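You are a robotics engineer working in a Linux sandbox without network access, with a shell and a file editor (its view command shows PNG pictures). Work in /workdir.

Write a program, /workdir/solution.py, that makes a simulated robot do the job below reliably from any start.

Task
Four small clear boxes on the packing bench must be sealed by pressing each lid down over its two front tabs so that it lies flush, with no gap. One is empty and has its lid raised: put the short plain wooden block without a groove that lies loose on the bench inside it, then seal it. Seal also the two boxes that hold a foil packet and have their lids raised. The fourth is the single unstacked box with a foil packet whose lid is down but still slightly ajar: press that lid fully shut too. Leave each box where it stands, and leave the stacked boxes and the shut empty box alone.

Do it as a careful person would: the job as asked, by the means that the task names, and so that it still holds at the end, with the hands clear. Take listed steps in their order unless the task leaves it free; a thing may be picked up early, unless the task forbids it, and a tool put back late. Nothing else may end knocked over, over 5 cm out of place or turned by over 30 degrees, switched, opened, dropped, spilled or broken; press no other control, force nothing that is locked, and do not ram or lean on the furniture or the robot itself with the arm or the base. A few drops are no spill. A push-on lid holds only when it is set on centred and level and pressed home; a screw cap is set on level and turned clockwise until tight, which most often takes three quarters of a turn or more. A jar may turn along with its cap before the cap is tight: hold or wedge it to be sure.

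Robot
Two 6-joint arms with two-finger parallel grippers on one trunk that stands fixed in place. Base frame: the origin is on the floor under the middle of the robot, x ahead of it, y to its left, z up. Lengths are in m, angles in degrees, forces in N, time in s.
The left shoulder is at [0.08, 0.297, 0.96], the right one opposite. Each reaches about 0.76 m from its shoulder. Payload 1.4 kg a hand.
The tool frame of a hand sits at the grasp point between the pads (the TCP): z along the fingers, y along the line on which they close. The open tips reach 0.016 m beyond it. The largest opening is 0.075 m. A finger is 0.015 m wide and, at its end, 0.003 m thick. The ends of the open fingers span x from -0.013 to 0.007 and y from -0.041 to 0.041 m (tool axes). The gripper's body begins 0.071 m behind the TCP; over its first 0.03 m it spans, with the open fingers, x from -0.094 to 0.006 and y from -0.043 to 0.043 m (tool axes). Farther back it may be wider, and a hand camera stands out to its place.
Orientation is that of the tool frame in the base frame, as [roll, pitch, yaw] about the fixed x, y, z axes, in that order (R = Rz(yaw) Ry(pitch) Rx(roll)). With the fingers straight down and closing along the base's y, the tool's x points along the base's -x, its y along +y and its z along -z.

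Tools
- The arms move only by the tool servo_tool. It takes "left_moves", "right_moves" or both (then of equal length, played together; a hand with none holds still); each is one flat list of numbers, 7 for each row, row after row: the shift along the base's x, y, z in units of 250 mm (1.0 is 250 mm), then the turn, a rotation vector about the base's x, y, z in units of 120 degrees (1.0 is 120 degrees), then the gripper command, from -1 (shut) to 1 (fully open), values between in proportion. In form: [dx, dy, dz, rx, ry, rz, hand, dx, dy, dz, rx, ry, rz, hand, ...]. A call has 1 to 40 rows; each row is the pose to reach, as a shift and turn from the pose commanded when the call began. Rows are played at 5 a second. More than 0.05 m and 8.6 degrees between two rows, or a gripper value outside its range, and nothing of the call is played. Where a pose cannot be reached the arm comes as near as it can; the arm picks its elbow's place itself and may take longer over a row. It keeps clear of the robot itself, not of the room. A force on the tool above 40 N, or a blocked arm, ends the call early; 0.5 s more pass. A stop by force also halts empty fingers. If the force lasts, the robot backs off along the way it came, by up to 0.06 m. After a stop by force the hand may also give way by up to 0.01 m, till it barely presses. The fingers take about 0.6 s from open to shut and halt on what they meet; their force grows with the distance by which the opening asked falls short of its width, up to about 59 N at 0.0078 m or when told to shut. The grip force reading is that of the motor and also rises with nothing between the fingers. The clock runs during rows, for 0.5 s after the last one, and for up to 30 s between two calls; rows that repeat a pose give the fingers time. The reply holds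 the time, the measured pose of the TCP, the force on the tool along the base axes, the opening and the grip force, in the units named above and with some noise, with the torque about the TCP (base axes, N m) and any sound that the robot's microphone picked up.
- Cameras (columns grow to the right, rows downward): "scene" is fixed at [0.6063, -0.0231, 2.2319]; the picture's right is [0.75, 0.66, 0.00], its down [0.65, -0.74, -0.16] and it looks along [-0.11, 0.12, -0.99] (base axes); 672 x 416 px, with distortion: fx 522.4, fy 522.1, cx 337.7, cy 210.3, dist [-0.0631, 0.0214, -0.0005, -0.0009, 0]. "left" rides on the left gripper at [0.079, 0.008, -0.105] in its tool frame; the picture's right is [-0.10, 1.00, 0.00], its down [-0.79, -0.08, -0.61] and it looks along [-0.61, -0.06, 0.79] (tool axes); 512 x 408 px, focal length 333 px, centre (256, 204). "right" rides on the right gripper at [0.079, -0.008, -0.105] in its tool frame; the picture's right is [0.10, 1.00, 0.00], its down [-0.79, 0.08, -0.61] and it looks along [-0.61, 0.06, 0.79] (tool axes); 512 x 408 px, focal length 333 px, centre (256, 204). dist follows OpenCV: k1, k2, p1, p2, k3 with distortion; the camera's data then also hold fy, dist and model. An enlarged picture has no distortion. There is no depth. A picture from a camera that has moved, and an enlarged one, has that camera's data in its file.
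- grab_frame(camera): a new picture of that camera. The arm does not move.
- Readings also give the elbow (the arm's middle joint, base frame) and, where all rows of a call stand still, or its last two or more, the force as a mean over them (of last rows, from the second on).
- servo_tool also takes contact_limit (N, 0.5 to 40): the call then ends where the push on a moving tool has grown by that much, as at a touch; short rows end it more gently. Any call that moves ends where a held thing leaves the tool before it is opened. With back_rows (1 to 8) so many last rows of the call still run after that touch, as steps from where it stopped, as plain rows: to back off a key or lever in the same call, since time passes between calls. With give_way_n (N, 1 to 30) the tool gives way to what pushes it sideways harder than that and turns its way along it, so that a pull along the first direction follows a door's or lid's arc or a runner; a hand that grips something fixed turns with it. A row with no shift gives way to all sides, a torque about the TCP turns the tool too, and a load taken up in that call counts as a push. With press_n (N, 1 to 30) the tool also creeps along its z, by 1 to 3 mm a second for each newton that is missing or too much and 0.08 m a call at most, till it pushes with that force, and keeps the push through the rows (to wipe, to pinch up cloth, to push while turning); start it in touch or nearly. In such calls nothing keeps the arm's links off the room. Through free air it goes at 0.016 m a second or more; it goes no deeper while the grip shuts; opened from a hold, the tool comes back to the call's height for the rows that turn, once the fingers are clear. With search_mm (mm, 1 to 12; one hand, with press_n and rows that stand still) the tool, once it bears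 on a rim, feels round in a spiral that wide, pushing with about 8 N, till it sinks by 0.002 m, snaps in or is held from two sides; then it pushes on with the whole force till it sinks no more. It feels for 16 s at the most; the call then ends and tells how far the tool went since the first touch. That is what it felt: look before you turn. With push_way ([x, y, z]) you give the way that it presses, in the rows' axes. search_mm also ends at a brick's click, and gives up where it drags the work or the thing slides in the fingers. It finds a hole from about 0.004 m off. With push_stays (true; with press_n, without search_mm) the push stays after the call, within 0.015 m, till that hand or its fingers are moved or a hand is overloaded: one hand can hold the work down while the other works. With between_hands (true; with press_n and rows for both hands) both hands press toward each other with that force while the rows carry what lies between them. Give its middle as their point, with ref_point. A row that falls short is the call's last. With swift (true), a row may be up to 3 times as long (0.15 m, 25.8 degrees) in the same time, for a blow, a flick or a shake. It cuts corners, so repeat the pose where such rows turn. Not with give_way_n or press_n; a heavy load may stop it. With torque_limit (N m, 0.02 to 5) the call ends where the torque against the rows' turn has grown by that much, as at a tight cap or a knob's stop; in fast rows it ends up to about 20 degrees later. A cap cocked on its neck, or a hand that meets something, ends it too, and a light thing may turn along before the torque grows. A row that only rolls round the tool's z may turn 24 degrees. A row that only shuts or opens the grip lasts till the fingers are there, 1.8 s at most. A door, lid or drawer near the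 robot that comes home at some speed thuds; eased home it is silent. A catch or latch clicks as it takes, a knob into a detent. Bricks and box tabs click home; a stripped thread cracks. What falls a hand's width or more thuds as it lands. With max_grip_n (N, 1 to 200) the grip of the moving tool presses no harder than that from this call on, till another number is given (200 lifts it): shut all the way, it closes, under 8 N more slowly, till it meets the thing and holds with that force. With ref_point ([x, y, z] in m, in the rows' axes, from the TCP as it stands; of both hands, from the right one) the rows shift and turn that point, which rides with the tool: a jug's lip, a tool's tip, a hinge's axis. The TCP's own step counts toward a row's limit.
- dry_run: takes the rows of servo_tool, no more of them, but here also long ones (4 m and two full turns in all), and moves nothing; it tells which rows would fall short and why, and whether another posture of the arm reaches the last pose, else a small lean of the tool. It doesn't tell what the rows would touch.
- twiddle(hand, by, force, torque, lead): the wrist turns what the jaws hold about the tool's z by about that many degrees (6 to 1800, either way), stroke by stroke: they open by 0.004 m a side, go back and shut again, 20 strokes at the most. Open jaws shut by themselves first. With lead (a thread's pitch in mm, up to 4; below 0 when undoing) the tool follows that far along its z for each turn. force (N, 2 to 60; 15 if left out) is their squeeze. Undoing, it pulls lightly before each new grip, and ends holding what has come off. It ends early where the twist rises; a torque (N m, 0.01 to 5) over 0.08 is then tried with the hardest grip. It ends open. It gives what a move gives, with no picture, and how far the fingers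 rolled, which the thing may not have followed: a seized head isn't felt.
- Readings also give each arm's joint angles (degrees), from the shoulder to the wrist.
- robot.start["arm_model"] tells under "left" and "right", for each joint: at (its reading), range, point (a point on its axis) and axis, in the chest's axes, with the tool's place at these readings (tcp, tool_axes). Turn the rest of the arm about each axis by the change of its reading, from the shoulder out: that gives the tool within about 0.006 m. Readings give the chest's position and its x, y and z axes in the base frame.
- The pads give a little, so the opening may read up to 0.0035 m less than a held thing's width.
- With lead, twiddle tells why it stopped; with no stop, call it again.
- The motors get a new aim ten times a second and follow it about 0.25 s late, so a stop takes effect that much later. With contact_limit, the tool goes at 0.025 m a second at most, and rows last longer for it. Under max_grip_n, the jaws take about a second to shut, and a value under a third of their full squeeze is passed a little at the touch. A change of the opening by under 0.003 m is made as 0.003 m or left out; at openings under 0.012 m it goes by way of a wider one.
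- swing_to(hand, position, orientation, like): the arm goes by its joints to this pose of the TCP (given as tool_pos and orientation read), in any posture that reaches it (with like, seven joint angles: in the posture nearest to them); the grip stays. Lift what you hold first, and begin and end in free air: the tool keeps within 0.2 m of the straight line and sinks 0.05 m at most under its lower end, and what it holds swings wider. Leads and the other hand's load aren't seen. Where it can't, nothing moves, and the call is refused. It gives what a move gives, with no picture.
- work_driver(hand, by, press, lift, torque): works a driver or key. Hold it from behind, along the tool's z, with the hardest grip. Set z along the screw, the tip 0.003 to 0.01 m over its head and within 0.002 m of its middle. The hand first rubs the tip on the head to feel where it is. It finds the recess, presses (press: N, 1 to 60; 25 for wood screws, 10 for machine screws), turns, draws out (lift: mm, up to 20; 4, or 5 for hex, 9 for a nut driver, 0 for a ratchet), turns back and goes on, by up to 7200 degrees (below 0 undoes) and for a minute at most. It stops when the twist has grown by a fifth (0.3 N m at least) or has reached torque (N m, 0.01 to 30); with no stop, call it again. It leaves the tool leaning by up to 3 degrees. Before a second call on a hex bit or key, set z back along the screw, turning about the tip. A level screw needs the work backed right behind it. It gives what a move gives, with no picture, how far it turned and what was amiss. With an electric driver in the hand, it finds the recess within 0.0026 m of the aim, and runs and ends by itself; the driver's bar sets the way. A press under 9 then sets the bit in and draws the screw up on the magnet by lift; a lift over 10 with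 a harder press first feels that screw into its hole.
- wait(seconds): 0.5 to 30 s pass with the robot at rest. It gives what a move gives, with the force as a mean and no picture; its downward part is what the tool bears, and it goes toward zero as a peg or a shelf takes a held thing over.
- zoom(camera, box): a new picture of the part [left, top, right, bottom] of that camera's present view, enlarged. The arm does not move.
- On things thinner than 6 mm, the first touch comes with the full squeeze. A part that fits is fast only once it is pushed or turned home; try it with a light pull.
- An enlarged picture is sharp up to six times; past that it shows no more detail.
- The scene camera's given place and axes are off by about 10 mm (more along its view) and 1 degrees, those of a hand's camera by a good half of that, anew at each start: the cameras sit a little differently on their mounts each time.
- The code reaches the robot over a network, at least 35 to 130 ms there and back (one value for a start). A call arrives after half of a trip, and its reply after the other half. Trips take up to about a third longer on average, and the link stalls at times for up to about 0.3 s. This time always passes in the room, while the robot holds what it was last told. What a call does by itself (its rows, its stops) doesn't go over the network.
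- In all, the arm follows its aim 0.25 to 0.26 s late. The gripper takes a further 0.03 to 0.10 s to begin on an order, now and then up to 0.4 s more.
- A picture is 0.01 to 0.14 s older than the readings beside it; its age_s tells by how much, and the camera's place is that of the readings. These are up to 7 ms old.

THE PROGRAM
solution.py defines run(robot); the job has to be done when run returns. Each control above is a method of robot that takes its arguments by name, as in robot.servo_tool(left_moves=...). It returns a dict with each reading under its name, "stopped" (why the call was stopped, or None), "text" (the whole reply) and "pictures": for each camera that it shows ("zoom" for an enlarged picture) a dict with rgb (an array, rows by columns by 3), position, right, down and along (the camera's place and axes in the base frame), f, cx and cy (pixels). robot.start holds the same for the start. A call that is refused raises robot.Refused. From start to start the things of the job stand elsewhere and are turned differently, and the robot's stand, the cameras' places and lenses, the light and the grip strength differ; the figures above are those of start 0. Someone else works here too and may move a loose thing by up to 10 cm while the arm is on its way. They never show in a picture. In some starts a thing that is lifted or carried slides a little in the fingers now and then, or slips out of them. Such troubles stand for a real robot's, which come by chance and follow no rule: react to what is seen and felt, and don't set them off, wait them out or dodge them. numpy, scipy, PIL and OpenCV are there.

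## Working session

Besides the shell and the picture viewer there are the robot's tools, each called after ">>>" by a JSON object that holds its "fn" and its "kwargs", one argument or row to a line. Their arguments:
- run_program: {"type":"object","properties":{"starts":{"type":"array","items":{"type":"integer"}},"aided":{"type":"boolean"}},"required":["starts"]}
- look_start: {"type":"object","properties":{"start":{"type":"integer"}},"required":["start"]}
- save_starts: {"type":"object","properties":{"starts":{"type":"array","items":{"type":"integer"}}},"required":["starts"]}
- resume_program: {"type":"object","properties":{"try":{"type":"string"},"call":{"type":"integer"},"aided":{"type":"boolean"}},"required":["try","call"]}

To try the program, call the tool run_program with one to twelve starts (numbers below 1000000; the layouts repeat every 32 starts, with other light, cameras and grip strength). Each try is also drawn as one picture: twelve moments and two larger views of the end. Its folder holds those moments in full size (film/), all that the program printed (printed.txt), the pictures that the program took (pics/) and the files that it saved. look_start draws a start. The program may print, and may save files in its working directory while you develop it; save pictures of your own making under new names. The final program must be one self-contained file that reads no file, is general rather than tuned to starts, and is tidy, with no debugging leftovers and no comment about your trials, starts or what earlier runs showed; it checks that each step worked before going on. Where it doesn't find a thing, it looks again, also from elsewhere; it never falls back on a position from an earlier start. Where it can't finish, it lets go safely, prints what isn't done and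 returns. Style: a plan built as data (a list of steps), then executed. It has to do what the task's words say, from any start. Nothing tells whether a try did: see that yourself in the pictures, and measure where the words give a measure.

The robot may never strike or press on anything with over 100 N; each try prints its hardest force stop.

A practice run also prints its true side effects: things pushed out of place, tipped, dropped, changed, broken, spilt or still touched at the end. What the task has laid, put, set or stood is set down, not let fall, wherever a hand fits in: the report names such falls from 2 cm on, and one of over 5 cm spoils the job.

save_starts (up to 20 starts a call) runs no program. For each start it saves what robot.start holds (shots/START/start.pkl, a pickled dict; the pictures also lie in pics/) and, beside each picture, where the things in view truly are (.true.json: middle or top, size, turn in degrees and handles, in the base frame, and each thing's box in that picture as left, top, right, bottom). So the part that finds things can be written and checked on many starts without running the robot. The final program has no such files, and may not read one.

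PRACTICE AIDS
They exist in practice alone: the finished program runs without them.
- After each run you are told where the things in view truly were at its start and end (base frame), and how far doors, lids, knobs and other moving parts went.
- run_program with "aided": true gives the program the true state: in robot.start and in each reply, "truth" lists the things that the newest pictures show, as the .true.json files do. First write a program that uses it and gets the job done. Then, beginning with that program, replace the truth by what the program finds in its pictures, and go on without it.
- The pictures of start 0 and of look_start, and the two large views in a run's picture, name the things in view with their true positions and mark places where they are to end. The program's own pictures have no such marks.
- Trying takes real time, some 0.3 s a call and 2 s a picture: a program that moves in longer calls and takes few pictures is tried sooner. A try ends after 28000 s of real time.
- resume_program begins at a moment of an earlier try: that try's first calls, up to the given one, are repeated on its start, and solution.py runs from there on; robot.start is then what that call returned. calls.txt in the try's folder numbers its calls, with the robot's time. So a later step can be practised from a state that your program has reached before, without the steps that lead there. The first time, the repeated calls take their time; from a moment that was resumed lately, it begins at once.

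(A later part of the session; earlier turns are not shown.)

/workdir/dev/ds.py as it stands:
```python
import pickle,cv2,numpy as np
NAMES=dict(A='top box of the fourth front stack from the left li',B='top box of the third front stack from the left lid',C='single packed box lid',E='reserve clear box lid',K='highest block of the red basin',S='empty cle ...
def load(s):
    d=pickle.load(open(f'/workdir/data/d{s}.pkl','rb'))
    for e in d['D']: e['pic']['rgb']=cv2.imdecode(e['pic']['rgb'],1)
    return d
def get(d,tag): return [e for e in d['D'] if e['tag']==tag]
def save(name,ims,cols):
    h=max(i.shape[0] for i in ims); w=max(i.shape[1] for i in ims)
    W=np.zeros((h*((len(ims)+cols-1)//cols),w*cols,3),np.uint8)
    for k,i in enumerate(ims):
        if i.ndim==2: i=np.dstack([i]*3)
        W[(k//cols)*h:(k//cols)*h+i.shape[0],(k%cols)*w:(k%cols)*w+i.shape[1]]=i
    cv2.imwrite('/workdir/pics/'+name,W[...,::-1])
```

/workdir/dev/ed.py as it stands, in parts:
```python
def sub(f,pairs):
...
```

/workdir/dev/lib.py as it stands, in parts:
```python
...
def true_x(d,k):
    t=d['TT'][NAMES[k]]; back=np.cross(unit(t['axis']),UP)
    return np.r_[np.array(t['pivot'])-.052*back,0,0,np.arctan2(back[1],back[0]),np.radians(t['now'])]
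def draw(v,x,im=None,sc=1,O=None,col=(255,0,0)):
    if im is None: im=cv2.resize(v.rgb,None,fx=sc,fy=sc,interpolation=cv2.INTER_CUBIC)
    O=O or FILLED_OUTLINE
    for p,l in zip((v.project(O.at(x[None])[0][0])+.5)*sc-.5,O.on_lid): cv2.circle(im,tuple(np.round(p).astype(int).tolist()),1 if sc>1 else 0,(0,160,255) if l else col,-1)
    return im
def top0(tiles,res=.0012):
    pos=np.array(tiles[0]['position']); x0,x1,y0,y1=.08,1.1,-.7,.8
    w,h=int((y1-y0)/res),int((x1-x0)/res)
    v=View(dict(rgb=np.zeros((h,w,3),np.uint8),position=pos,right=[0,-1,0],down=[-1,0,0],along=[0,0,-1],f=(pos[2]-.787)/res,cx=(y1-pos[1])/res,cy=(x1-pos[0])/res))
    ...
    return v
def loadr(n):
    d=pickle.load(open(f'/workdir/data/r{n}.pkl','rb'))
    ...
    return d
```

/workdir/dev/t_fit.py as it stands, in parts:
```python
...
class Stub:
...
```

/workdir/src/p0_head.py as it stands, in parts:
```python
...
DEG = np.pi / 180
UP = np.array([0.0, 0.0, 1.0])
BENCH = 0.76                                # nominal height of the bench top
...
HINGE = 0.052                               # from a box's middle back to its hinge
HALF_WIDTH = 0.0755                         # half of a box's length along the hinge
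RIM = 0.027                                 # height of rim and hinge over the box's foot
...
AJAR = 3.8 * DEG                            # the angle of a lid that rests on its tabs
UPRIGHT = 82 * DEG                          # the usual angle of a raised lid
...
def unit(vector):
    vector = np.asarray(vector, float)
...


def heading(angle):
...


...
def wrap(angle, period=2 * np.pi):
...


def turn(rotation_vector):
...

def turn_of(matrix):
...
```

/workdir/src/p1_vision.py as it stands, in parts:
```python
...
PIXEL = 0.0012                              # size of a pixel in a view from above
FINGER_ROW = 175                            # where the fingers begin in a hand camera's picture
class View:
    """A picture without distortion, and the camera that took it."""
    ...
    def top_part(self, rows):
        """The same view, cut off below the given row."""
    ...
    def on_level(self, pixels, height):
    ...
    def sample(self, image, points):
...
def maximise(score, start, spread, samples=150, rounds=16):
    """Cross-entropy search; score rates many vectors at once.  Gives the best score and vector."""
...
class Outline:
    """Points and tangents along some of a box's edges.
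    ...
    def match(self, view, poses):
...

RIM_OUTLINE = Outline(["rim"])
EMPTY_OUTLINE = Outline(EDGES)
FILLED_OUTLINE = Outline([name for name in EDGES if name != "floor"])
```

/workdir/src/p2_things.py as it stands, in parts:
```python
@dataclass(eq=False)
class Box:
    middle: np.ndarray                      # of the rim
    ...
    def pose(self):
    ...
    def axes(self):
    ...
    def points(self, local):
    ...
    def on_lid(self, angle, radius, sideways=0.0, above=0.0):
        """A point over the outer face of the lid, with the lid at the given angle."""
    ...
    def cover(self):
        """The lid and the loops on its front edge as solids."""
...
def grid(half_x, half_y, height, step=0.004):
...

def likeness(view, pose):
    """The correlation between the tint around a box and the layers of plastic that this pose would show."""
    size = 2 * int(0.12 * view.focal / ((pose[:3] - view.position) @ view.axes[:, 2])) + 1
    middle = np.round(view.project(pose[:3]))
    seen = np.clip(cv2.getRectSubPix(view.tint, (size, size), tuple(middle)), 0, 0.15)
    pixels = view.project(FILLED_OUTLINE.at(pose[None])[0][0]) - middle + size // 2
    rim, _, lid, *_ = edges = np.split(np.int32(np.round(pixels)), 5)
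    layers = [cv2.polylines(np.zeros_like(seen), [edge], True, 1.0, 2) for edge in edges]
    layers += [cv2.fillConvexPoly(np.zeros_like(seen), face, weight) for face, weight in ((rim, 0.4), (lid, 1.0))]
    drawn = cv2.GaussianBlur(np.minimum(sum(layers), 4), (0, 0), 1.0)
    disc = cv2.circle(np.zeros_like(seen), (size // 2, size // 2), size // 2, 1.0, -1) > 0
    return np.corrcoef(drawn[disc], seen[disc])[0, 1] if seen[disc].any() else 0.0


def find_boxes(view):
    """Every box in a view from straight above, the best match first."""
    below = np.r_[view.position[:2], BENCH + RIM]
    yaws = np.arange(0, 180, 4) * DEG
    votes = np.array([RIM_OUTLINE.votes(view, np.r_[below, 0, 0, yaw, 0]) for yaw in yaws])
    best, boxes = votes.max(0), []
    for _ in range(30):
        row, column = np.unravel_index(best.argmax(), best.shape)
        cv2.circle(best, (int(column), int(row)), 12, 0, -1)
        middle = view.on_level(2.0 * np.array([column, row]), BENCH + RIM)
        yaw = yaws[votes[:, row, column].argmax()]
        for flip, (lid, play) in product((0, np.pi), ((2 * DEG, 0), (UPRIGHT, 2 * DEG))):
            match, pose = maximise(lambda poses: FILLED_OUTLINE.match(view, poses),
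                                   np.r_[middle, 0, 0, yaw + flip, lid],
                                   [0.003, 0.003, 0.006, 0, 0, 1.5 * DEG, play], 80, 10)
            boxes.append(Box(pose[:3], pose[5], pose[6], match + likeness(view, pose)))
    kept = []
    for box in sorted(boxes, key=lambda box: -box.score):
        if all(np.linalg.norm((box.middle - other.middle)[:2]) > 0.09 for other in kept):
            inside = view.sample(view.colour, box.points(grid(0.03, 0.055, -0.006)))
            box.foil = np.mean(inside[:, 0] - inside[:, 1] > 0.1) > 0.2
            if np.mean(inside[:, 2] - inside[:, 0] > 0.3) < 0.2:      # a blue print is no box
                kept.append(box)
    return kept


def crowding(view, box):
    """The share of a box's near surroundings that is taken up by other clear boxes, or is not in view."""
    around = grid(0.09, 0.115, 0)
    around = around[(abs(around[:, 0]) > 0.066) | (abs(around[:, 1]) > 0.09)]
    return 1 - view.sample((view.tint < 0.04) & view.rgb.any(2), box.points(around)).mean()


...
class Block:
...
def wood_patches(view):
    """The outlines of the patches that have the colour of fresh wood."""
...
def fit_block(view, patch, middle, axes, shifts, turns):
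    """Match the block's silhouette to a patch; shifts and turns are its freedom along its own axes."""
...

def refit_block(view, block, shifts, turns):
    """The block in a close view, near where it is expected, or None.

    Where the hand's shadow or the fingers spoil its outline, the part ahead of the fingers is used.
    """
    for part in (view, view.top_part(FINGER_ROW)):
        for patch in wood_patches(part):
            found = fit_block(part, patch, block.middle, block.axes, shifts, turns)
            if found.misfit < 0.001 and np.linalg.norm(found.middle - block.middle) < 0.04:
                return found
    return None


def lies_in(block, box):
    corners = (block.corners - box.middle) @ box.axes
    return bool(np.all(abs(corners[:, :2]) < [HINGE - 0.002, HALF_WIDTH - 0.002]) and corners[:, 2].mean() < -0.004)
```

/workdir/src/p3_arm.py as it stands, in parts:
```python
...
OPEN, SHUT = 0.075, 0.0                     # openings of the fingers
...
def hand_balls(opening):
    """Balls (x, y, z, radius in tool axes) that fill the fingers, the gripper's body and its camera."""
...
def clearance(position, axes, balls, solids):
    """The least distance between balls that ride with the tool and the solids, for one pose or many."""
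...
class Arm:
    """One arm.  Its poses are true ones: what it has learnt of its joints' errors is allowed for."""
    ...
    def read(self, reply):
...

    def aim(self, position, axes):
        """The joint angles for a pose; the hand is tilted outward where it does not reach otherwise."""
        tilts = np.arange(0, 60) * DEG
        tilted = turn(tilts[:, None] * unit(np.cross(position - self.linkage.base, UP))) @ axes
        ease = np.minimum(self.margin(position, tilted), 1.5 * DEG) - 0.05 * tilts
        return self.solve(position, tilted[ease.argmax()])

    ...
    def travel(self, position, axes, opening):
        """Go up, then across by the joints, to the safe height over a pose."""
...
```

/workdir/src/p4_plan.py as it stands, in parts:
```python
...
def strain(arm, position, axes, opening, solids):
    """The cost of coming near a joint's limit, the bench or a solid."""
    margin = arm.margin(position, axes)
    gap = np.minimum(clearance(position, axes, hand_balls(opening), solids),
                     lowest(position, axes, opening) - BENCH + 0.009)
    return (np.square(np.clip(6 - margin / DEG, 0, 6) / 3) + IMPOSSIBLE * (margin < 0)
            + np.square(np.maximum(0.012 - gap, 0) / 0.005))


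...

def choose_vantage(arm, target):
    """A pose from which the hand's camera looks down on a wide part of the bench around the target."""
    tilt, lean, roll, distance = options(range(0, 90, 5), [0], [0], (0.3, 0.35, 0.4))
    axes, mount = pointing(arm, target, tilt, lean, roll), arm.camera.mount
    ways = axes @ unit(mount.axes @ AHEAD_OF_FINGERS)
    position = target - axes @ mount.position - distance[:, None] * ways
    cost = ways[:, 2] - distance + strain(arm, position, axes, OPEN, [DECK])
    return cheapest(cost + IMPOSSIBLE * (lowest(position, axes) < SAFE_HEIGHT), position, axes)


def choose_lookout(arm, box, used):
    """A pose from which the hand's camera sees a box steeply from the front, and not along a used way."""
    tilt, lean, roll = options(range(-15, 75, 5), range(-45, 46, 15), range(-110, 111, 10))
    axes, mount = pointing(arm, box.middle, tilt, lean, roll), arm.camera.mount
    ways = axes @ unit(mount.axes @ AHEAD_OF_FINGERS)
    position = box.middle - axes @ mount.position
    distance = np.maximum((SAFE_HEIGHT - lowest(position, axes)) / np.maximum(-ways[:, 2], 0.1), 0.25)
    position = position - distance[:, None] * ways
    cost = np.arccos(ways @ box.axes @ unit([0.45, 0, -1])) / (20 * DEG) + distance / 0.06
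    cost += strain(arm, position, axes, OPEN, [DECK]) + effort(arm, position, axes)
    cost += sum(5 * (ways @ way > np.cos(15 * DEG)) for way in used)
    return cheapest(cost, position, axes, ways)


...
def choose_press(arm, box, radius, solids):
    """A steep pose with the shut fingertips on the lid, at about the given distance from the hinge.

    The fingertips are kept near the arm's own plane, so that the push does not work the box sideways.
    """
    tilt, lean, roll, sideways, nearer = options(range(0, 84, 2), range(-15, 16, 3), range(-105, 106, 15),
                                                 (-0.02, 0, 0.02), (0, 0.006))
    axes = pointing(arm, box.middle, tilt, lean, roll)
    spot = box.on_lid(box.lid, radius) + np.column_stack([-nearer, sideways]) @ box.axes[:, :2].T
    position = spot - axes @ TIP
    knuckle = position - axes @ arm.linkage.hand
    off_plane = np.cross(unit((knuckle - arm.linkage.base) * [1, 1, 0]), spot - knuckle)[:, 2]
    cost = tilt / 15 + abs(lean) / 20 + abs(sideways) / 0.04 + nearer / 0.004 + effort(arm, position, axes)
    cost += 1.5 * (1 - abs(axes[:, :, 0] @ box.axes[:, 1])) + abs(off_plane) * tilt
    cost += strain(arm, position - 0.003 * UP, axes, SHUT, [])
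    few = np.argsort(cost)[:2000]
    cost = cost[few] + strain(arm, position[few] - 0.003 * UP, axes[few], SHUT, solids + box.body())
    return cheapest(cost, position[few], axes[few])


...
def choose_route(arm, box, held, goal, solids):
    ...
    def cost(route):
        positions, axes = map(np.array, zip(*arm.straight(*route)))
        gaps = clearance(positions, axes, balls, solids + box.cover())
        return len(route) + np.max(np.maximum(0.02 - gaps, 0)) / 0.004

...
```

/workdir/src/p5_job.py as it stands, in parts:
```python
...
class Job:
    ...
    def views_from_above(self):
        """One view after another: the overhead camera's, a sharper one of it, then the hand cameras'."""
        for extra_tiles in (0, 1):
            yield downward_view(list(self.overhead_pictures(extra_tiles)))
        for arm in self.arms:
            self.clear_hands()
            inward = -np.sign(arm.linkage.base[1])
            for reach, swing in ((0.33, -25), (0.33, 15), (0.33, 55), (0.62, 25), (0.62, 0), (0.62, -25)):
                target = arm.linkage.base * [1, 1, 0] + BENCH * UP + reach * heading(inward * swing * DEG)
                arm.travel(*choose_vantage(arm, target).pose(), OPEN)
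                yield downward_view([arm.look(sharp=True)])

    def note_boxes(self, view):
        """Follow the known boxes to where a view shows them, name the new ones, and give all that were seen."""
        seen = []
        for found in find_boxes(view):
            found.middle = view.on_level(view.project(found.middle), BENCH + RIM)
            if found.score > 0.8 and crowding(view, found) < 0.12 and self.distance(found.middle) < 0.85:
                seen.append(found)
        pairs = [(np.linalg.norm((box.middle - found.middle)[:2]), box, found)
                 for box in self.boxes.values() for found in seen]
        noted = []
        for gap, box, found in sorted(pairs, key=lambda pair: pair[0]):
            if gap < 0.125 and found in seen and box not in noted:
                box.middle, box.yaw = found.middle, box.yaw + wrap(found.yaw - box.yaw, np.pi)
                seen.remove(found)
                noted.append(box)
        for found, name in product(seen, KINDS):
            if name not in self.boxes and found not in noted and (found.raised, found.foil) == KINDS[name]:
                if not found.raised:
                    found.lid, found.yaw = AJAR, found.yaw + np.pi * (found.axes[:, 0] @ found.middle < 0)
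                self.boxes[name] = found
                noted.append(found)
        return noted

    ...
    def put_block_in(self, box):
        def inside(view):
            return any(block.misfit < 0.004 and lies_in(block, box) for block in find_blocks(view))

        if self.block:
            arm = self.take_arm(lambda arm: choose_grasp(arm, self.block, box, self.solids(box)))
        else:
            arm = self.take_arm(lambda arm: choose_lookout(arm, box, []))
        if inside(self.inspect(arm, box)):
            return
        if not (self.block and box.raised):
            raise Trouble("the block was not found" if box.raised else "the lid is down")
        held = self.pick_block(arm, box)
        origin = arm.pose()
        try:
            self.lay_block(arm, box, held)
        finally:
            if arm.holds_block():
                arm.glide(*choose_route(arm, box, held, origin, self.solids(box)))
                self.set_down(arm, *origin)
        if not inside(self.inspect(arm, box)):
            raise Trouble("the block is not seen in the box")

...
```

View /workdir/pics/m0.png

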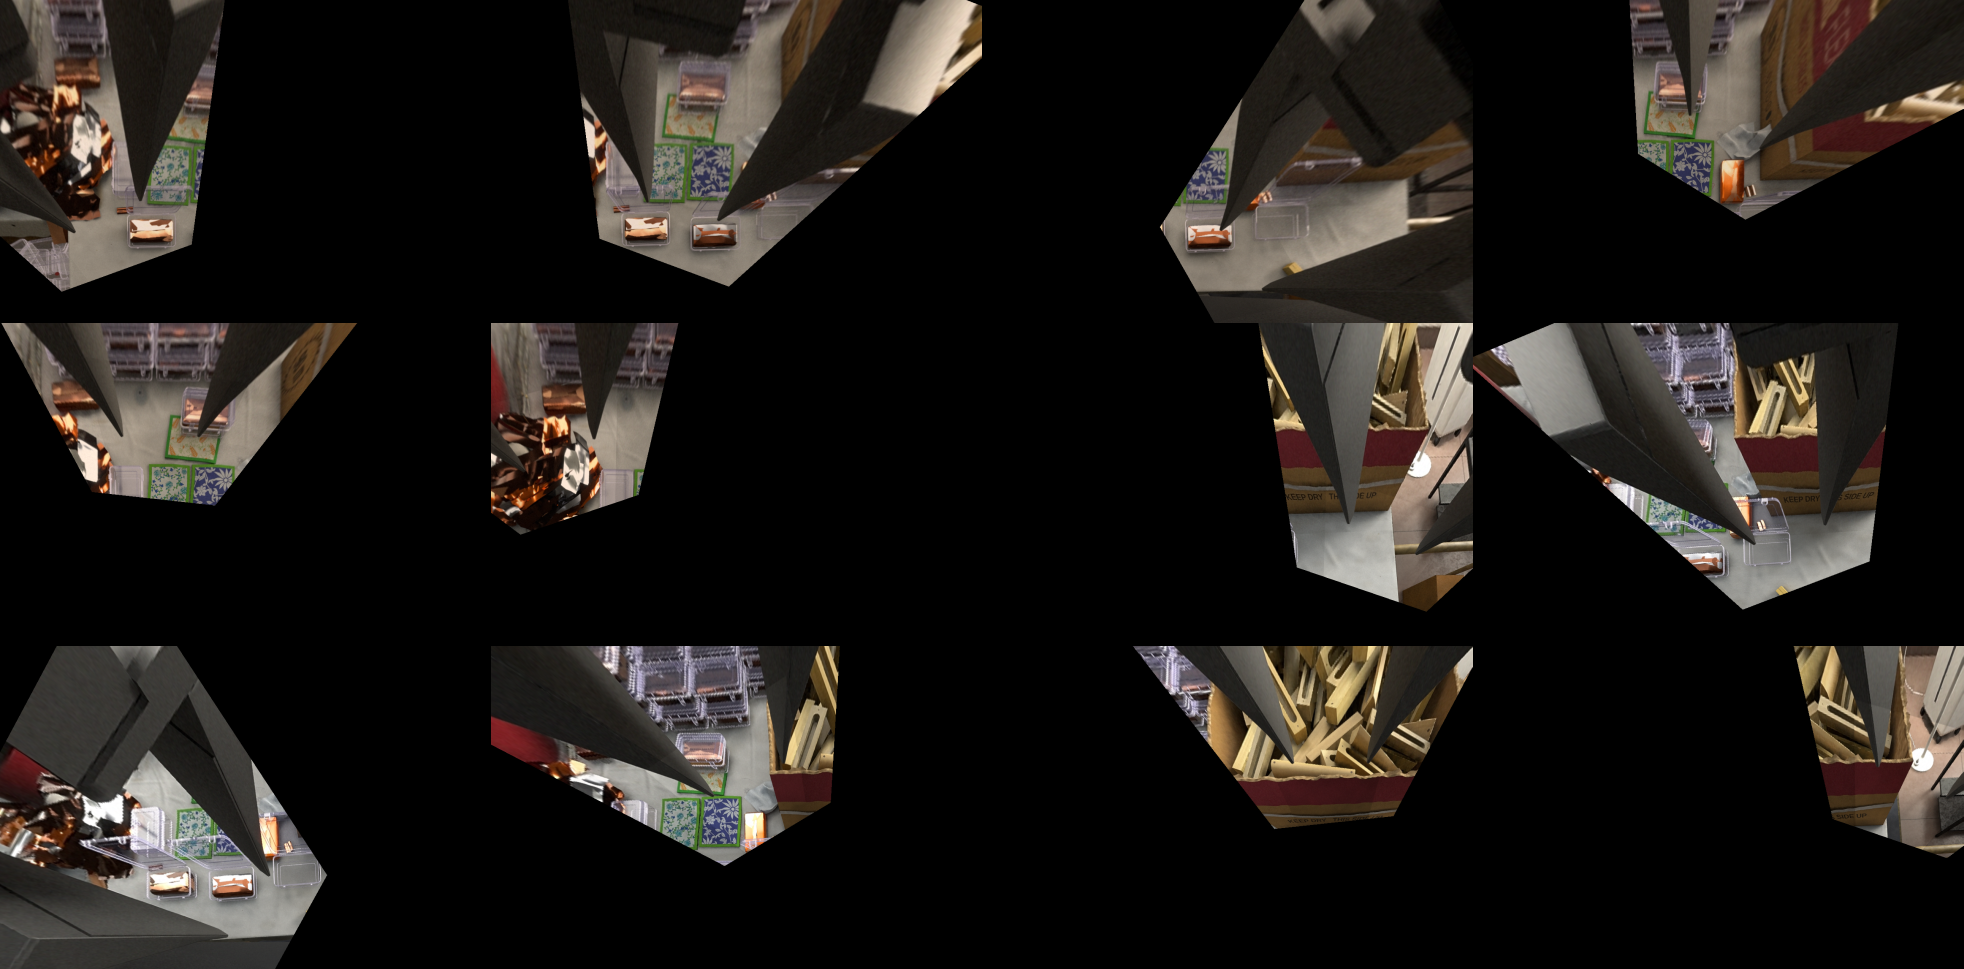

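View /workdir/runs/016_start86/film.png

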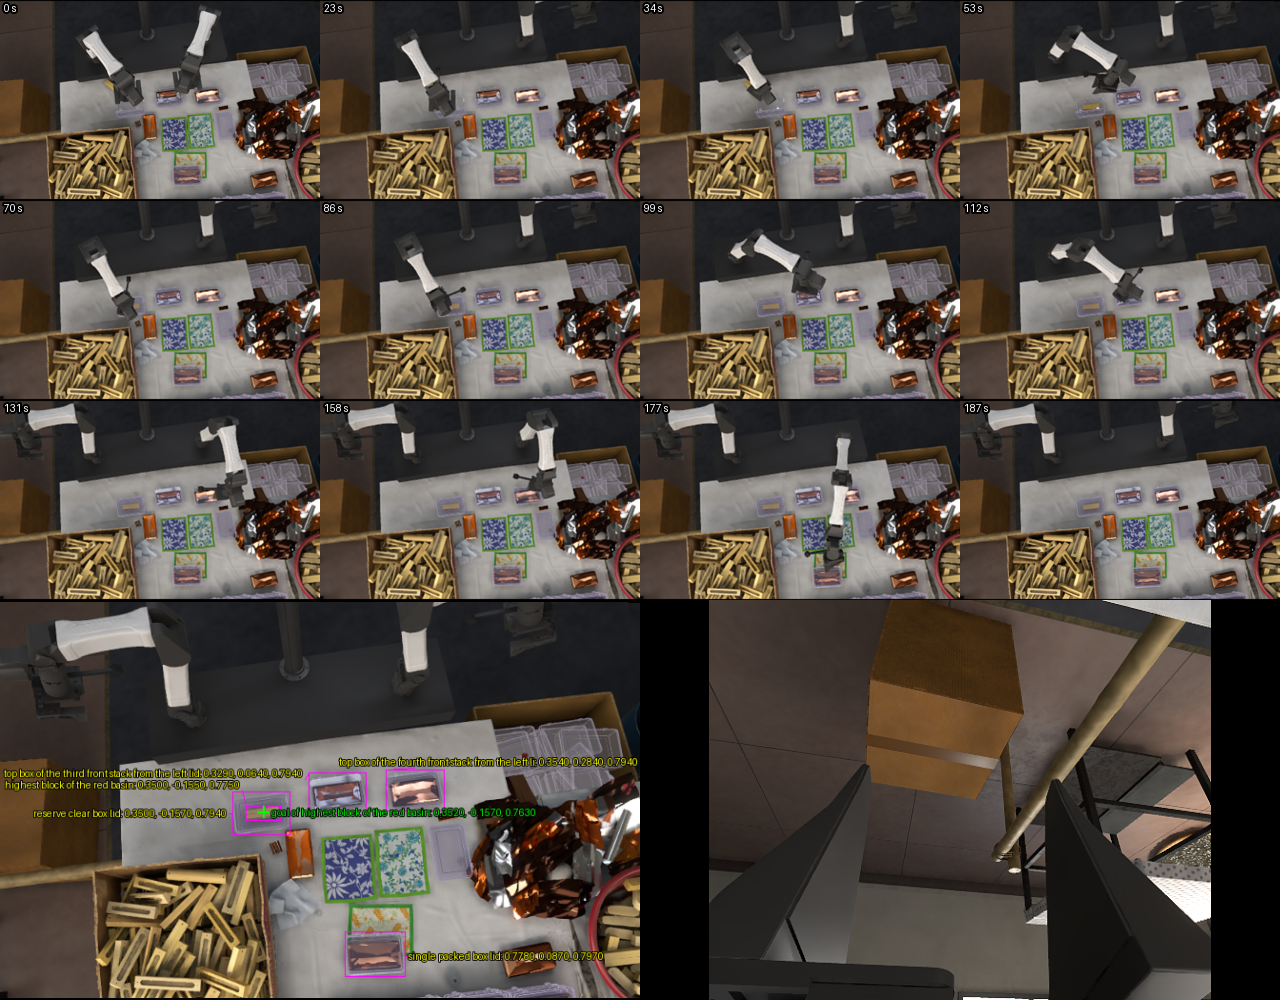

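```bash
cd /workdir && cat > dev/t_a.py <<'E'
exec(open('/workdir/dev/lib.py').read())
from t_fit import Stub
r=Stub(22); a=Arm(r,'right'); a.errors=np.r_[np.array([-0.3,0.1,1.,1.,0.,0.8])*DEG,.003,-.003,.002]
B=Box(np.array([.327,.065,.787]),-2*DEG,80*DEG)
for q in ([47.6,37.3,103.4,49.1,117.3,-36.2],[47.7,39.3,103.2,46.4,117.7,-35.7],[47.6,41.6,103.5,43.9,117.8,-35.7]):
    a.joints=np.radians(q); p,R=a.pose()
    print(p,[np.round((B.on_lid(B.lid,.104,s,ab)-p)@R*1000) for s,ab in((-.0755,0),(-.045,-.02))],clearance(p,R,hand_balls(.036),B.cover()))
print(a.linkage.hand,a.linkage.lengths)
E
python3 dev/t_a.py; python3 - <<'E'
import cv2,numpy as np,glob
ims=[]
for f,c in (('016_start86/film/03_53s.png',(290,155)),('016_start86/film/08_131s.png',(455,170)),('016_start86/film/11_187s.png',(50,70)),('016_start86/film/10_177s.png',(385,290))):
    im=cv2.imread('/workdir/runs/'+f); im=cv2.copyMakeBorder(im,80,80,80,80,0); x,y=c
    ims.append(cv2.resize(np.uint8(255*(im[y:y+160,x:x+160]/255)**.55),None,fx=3,fy=3,interpolation=cv2.INTER_CUBIC))
cv2.imwrite('/workdir/pics/m0.png',np.hstack(ims))
E
```

```text
[ 0.34  -0.149  0.818] [array([ -95.,  -41., -119.]), array([-122.,  -22., -134.])] 0.011797327261002757
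[ 0.343 -0.145  0.806] [array([ -87.,  -41., -127.]), array([-114.,  -22., -142.])] 0.008346599275881064
[ 0.344 -0.146  0.79 ] [array([ -81.,  -45., -141.]), array([-108.,  -25., -156.])] 0.005289945287651324
[ 0.044 -0.     0.166] [np.float64(0.2640364747064313), np.float64(0.2522596569760405), np.float64(0.07405847565643399)]
```

View /workdir/pics/m0.png

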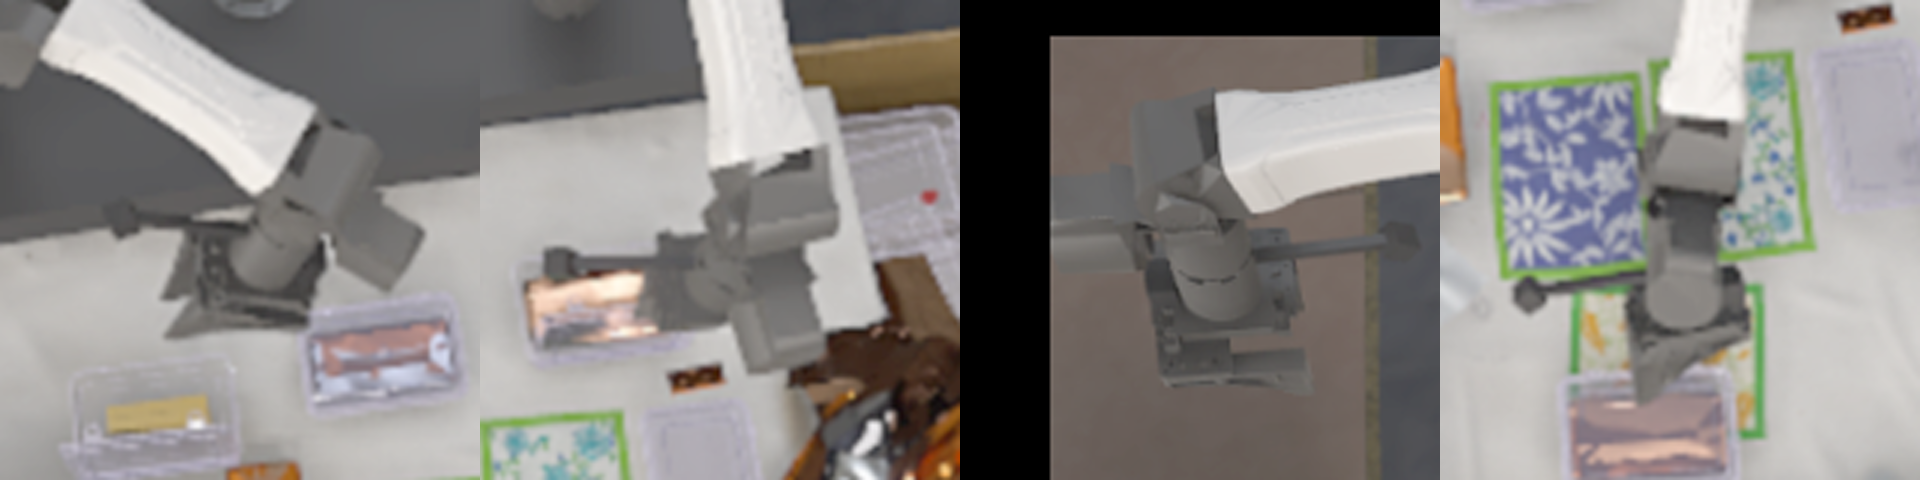

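```bash
cd /workdir
python3 - <<'E'
exec(open('dev/ed.py').read())
sub('src/p3_arm.py',[
('''    def aim(self, position, axes):''','''    def knuckle(self, position, axes):
        """Where the wrist bends aside, and the normal of the arm's plane through that point."""
        knuckle = position - axes @ self.linkage.hand
        return knuckle, unit(np.cross(UP, knuckle - self.errors[6:] - self.linkage.base))

    def room(self, position, axes, balls, solids):
        """The clearance of the hand and of the wrist's motor, which stands out beside it."""
        knuckle, normal = self.knuckle(position, axes)
        motor = knuckle + 0.06 * unit(np.cross(axes[..., 2], normal))
        return np.minimum(clearance(position, axes, balls, solids),
                          clearance(motor, axes, np.array([[0, 0, 0, 0.047]]), solids))

    def aim(self, position, axes):'''),
])
sub('src/p4_plan.py',[
("np.minimum(clearance(position, axes, hand_balls(opening), solids),","np.minimum(arm.room(position, axes, hand_balls(opening), solids),"),
("gaps = clearance(positions, axes, balls, solids + box.cover())","gaps = arm.room(positions, axes, balls, solids + box.cover())"),
(("    knuckle = position - axes @ arm.linkage.hand\n","    cost = tilt / 15"),"""    knuckle, normal = arm.knuckle(position, axes)
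    off_plane = np.sum(normal * (spot - knuckle), axis=1)
"""),
(("def choose_vantage(","def choose_lookout("),""),
("def choose_lookout(arm, box, used):","def choose_lookout(arm, box, used=(), distance=0.25):"),
("np.maximum(-ways[:, 2], 0.1), 0.25)","np.maximum(-ways[:, 2], 0.1), distance)"),
])
sub('src/p2_things.py',[
(("def find_boxes(view):","def crowding("),'''def peaks(maps, count, radius):
    """The map's number and the pixel of the highest peaks in a stack of maps."""
    best = maps.max(0)
    for _ in range(count):
        row, column = np.unravel_index(best.argmax(), best.shape)
        cv2.circle(best, (int(column), int(row)), radius, 0, -1)
        yield maps[:, row, column].argmax(), np.array([column, row], float)


def open_box_poses(view):
    """Poses at which the thin edges of a box with its lid raised match a view from straight above."""
    below = np.r_[view.position[:2], BENCH + RIM]
    votes = np.array([RIM_OUTLINE.votes(view, np.r_[below, 0, 0, yaw, 0]) for yaw in YAWS])
    for (number, pixel), flip in product(peaks(votes, 30, 12), (0, np.pi)):
        start = np.r_[view.on_level(2 * pixel, BENCH + RIM), 0, 0, YAWS[number] + flip, UPRIGHT]
        yield maximise(partial(FILLED_OUTLINE.match, view), start,
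                       [0.003, 0.003, 0.006, 0, 0, 1.5 * DEG, 2 * DEG], 80, 10)[1]


def shut_box_poses(view):
    """Poses at which the tint of a lowered lid stands out from the bench in a view from straight above."""
    tinted = cv2.pyrDown(cv2.pyrDown(np.clip(view.tint / 0.03, 0, 1)))
    rows, columns = np.mgrid[-24:25, -24:25] * 4 * PIXEL
    contrasts = []
    for yaw in YAWS:
        local = np.dstack([rows, columns]) @ turn(UP * yaw)[:2, :2]
        beyond = (abs(local) - [HINGE + 0.002, HALF_WIDTH + 0.002]).max(2)
        kernel = np.float32(-beyond * np.exp(-np.square(beyond / 0.008)))
        contrasts.append(cv2.pyrUp(cv2.filter2D(tinted, -1, kernel)))
    for number, pixel in peaks(np.array(contrasts), 12, 20):
        yaw = YAWS[number]
        middle = view.on_level(2 * pixel, BENCH + RIM - 0.008) + 0.008 * UP
        yield np.r_[middle, 0, 0, yaw + np.pi * (heading(yaw) @ middle < 0), AJAR]


def find_boxes(view):
    """Every box in a view from straight above, the best match first."""
    boxes = [Box(pose[:3], *pose[5:], FILLED_OUTLINE.match(view, pose[None])[0] + likeness(view, pose))
             for pose in (*open_box_poses(view), *shut_box_poses(view))]
    kept = []
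    for box in sorted(boxes, key=lambda box: -box.score):
        if all(np.linalg.norm((box.middle - other.middle)[:2]) > 0.09 for other in kept):
            inside = view.sample(view.colour, box.points(grid(0.03, 0.055, -0.006)))
            box.foil = np.mean(inside[:, 0] - inside[:, 1] > 0.1) > 0.2
            if np.mean(inside[:, 2] - inside[:, 0] > 0.3) < 0.2:      # a blue print is no box
                kept.append(box)
    return kept


'''),
("@dataclass(eq=False)\nclass Box:","""@dataclass(eq=False)
class Box:"""),
(("def refit_block(","def lies_in("),'''def refit_block(view, block, shifts, turns):
    """The block between the fingers, or None; only its part ahead of them and of their shadow is used."""
    view = view.top_part(FINGER_ROW)
    for patch in wood_patches(view):
        found = fit_block(view, patch, block.middle, block.axes, shifts, turns)
        if found.misfit < 0.001 and np.linalg.norm(found.middle - block.middle) < 0.04:
            return found
    return None


'''),
])
sub('src/p1_vision.py',[('RIM_OUTLINE = Outline(["rim"])','YAWS = np.arange(0, 180, 3) * DEG\nRIM_OUTLINE = Outline(["rim"])')])
sub('src/p5_job.py',[
('''                if not found.raised:
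                    found.lid, found.yaw = AJAR, found.yaw + np.pi * (found.axes[:, 0] @ found.middle < 0)
''',''),
('''                target = arm.linkage.base * [1, 1, 0] + BENCH * UP + reach * heading(inward * swing * DEG)
                arm.travel(*choose_vantage(arm, target).pose(), OPEN)
''','''                yaw = inward * swing * DEG
                place = Box(arm.linkage.base * [1, 1, 0] + BENCH * UP + reach * heading(yaw), yaw, AJAR)
                arm.travel(*choose_lookout(arm, place, distance=0.36).pose(), OPEN)
'''),
("choose_lookout(arm, box, []))","choose_lookout(arm, box))"),
])
E
cat > dev/t_sur.py <<'E'
exec(open('/workdir/dev/lib.py').read())
import time,os
def tops():
    for s in (0,3,9,15,21,22):
        d=load(s); yield 'd%d'%s,d,top0([e['pic'] for e in get(d,'tile')])
    for f in sorted(glob.glob('/workdir/data/r0*.pkl')):
        n=os.path.basename(f)[1:-4]
        if n[:3] in('013','015') or n in('012_22','014_22','014_3','014_9'): continue
        d=loadr(n); e=get(d,'top')
        if e: yield n,dict(TT={**d['TT'],**e[0].get('TT',{})}),View(e[0]['pic'])
if __name__=='__main__':
  for n,d,v in tops():
    if len(sys.argv)>1 and not any(a in n for a in sys.argv[1:]): continue
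    t=time.time(); B=find_boxes(v); o=n.ljust(8)+'%.0fs '%(time.time()-t); fl=0
    for b in B[:9]:
        k=[k for k in 'ABCES' if NAMES[k] in d['TT'] and np.linalg.norm((true_x(d,k)[:3]-b.middle)[:2])<.05]
        if not k and crowding(v,b)>.12: continue
        fl+=not k
        if k or fl<3: o+=' | %s%s%s %.2f/%.2f c%.2f'%(''.join(k) or '?','^' if b.raised else '_','f' if b.foil else 'e',b.score,likeness(v,b.pose),crowding(v,b))+(' y%.0f'%(wrap(b.yaw-true_x(d,k[0])[5])/DEG) if k else '')
    print(o,flush=True)
E
python3 dev/t_sur.py
```

```text
d0      3s  | B^f 1.11/0.89 c0.00 y-1 | A^f 1.09/0.84 c0.01 y0 | S_e 0.98/0.81 c0.00 y-1 | C_f 0.96/0.78 c0.00 y0 | E^e 0.91/0.64 c0.00 y-1
d3      3s  | B^f 1.29/0.91 c0.01 y0 | E^e 1.27/0.93 c0.05 y1 | A^f 1.20/0.82 c0.00 y0 | S_e 1.02/0.85 c0.01 y-179 | C_f 1.00/0.78 c0.01 y-1
d9      3s  | B^f 1.23/0.90 c0.01 y0 | E^e 1.10/0.84 c0.04 y-0 | A^f 1.07/0.76 c0.00 y0 | ?_e 1.04/0.83 c0.01 | C_f 0.97/0.72 c0.02 y-0
d15     3s  | E^e 1.11/0.90 c0.01 y0 | B^f 1.10/0.89 c0.00 y0 | A^f 1.09/0.84 c0.01 y0 | S_e 0.98/0.84 c0.00 y-179 | C_f 0.92/0.76 c0.00 y1 | ?^f 0.46/0.26 c0.02
d21     3s  | E^e 1.33/0.92 c0.02 y-0 | A^f 1.28/0.83 c0.02 y-0 | B^f 1.27/0.92 c0.00 y-0 | C_f 1.15/0.83 c0.00 y-0 | S_e 1.04/0.86 c0.01 y179
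d22     3s  | B^f 1.32/0.92 c0.00 y0 | A^f 1.29/0.83 c0.02 y-0 | E^e 1.24/0.92 c0.00 y0 | S_e 1.05/0.84 c0.00 y180 | C_f 1.04/0.78 c0.00 y1
012_4   3s  | B^f 1.23/0.92 c0.02 y1 | S_e 1.15/0.90 c0.07 y-178 | E^e 1.12/0.86 c0.04 y1 | A^f 1.04/0.78 c0.00 y0 | C_f 1.04/0.79 c0.02 y-0
014_25  3s  | E^e 1.31/0.91 c0.04 y-0 | B^f 1.24/0.93 c0.01 y-1 | A^f 1.13/0.79 c0.00 y-1 | S_e 1.02/0.84 c0.01 y179 | C_f 1.02/0.76 c0.00 y-0
016_12  3s  | B^f 1.30/0.91 c0.00 y0 | A^f 1.28/0.86 c0.02 y-0 | E^e 1.23/0.91 c0.00 y0 | S_e 0.96/0.85 c0.01 y-179 | C_f 0.87/0.76 c0.00 y2
016_31  3s  | B^f 1.18/0.90 c0.02 y0 | E^e 1.11/0.86 c0.04 y-0 | A^f 1.09/0.86 c0.02 y0 | C_f 0.86/0.74 c0.00 y2 | S_e 0.68/0.57 c0.47 y-178
016_67  3s  | B^f 1.18/0.88 c0.01 y1 | C_f 1.05/0.77 c0.08 y2 | A^f 1.04/0.74 c0.00 y1 | E^e 1.03/0.85 c0.04 y1 | S_e 1.01/0.81 c0.24 y-179
016_86  3s  | B^f 1.31/0.92 c0.00 y0 | A^f 1.29/0.84 c0.02 y0 | E^e 1.26/0.93 c0.00 y0 | C_f 1.02/0.80 c0.00 y1 | S_e 0.87/0.81 c0.01 y180 | ?^e 0.55/0.26 c0.01
```

```bash
cd /workdir && cat > dev/t_a.py <<'E'
__name__='x'
exec(open('/workdir/dev/t_sur.py').read())
import inspect
src=open('/workdir/src/p2_things.py').read(); src=src[src.index('def likeness'):src.index('def peaks')]
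L={}
for w,c in ((.4,.15),(.1,.15),(.1,.08)):
    exec(src.replace('(rim, 0.4)','(rim, %g)'%w).replace('0, 0.15)','0, %g)'%c).replace('sum(layers), 4','sum(layers), %g'%(4 if c>.1 else 2))); L[w,c]=likeness
for n,d,v in tops():
    P=[*open_box_poses(v),*shut_box_poses(v)]; o=n.ljust(7)
    for k in 'EABC':
        c=[p for p in P if np.linalg.norm((true_x(d,k)[:3]-p[:3])[:2])<.1]; o+=' | '+k
        for f in L.values():
            up=max([f(v,p) for p in c if p[6]>.3] or [0]); dn=max([f(v,p) for p in c if p[6]<.3] or [0])
            o+=' %2.0f/%2.0f'%((100*dn,100*up) if k=='C' else (100*up,100*dn))
    print(o,np.round(v.position,1))
E
python3 dev/t_a.py
```

```text
d0      | E 64/38 73/41 76/38 | A 84/35 86/37 87/34 | B 89/48 90/50 92/48 | C 78/61 77/45 80/47 [ 0.6 -0.   2.2]
d3      | E 93/55 93/55 93/56 | A 82/61 83/62 81/62 | B 91/63 90/61 92/68 | C 78/60 76/45 85/55 [0.7 0.3 1.8]
d9      | E 84/43 87/45 89/42 | A 76/46 79/48 76/44 | B 90/57 90/57 91/58 | C 72/54 71/45 78/54 [ 0.7 -0.2  1.8]
d15     | E 90/51 92/53 93/49 | A 84/45 88/47 89/43 | B 89/63 88/64 90/63 | C 76/56 75/49 77/50 [0.6 0.1 1.9]
d21     | E 92/48 94/48 94/52 | A 84/51 86/51 85/52 | B 92/65 92/64 94/68 | C 83/62 81/45 90/48 [ 0.7 -0.2  1.8]
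d22     | E 92/55 93/55 94/57 | A 83/46 87/46 85/47 | B 92/61 91/60 93/64 | C 78/49 76/33 87/43 [ 0.7 -0.1  2.1]
012_4   | E 86/45 89/46 92/43 | A 78/51 81/53 80/50 | B 92/53 92/53 93/54 | C 79/57 78/47 84/55 [0.5 0.4 1.9]
014_25  | E 91/50 93/50 93/50 | A 79/56 81/57 78/57 | B 93/60 92/58 94/64 | C 76/60 74/46 84/51 [0.7 0.1 1.7]
016_12  | E 91/64 91/64 92/64 | A 86/51 88/51 88/51 | B 91/66 90/65 91/69 | C 76/62 72/46 87/45 [ 0.7 -0.   2.2]
016_31  | E 86/39 90/41 92/37 | A 86/54 87/55 90/55 | B 90/50 92/50 93/49 | C 74/55 72/47 76/52 [0.7 0.1 1.7]
016_67  | E 85/40 85/41 84/42 | A 74/46 76/47 78/45 | B 88/52 87/52 89/55 | C 77/66 77/59 78/62 [0.6 0.3 1.8]
016_86  | E 93/58 93/58 95/61 | A 84/52 86/53 84/51 | B 92/66 91/65 92/69 | C 80/56 77/42 89/49 [ 0.7 -0.   2.2]
```

```bash
cd /workdir && python3 - <<'E'
exec(open('dev/ed.py').read())
sub('src/p2_things.py',[("(rim, 0.4)","(rim, 0.1)"),("0, 0.15)","0, 0.08)"),("sum(layers), 4","sum(layers), 2"),
("FILLED_OUTLINE.match(view, pose[None])[0] + likeness(view, pose))","likeness(view, pose))")])
sub('src/p5_job.py',[("found.score > 0.8","found.score > 0.6")])
E
cat dev/t_fit2.py; python3 dev/t_sur.py | grep -o '?[^|]*' | tr '\n' ' '; cat > dev/t_a.py <<'E'
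exec(open('/workdir/dev/lib.py').read())
ims=[]
for n in ('016_86','016_31'):
    d=loadr(n)
    for e in d['D']:
        if e['tag'].startswith('close'):
            v=View(e['pic']); b=Box(**e['box']); ims.append(cv2.resize(draw(v,b.pose,sc=2),None,fx=.32,fy=.32,interpolation=cv2.INTER_AREA))
save('m0.png',ims,6)
for n in ('016_86','016_31','016_12','016_67'):
    for e in get(loadr(n),'refit'):
        v=View(e['pic']); b0=Block(**e['block']); b=refit_block(v,b0,*e['args'])
        print(n,b and (np.round((b.middle-b0.middle)@b0.axes*1000),np.round(turn_of(b0.axes.T@b.axes)/DEG),float(round(b.misfit*1000,2))))
E
python3 dev/t_a.py
```

```text
exec(open('/workdir/dev/t_lid.py').read().split("if __name__")[0])
import time
for f in sys.argv[1:]:
    d=loadr(f); last=None
    for e in d['D']:
        if not e['tag'].startswith('look') or e['true'] is None: continue
        key=(e['tag'][-1],round(e['true'][6]/DEG))
        if key==last: continue
        last=key; v=View(e['pic']); b=Box(**{k:x for k,x in e['box'].items() if k in('middle','yaw','lid','foil')})
        b.lid=UPRIGHT if key[0]!='C' else AJAR; t=time.time()
        m,x=fit_box(v,b,e['doubt'])
        if covered(v,Box(x[:3],*x[5:]))==b.raised: m,x=fit_box(v,replace(b,lid=AJAR if b.raised else UPRIGHT),e['doubt'])
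        print(key,'%.2f lid %.0f z%.0f;'%(m,x[6]/DEG,1000*(x[2]-.787)),end=' ')
    print('%.1fs'%(time.time()-t))
?_e 0.88/0.88 c0.01  ?_f 0.31/0.31 c0.00 ?^e 0.27/0.27 c0.01 016_86 (array([-3.,  1.,  1.]), array([-0.,  0.,  0.]), 0.15)
016_86 (array([-2.,  0.,  0.]), array([ 0., -4.,  0.]), 0.17)
016_86 (array([ 1., -0.,  0.]), array([ 0., -5.,  0.]), 0.3)
016_86 (array([-0., -0.,  1.]), array([ 0., -2., -0.]), 0.17)
016_31 (array([-0.,  0.,  0.]), array([0., 0., 1.]), 0.17)
016_31 (array([ 1.,  0., -0.]), array([-0., -1.,  0.]), 0.22)
016_31 (array([-0., -0.,  1.]), array([ 0., -1.,  0.]), 0.2)
016_31 (array([-0.,  0., -0.]), array([ 0., -1.,  0.]), 0.18)
016_12 (array([ 2., -1.,  1.]), array([0., 0., 0.]), 0.13)
016_12 (array([ 2., -0.,  2.]), array([ 0., -2.,  0.]), 0.11)
016_12 (array([-1., -0.,  3.]), array([ 0., -0.,  0.]), 0.3)
016_12 (array([-0., -0., -1.]), array([-0., -4., -0.]), 0.17)
016_67 (array([-1.,  0.,  2.]), array([-0., -0.,  0.]), 0.28)
016_67 (array([-3.,  0.,  1.]), array([-0., -0.,  0.]), 0.22)
016_67 (array([-0.,  0.,  0.]), array([-0.,  1.,  0.]), 0.22)
016_67 (array([-0., -0.,  1.]), array([ 0., -1., -0.]), 0.19)
```

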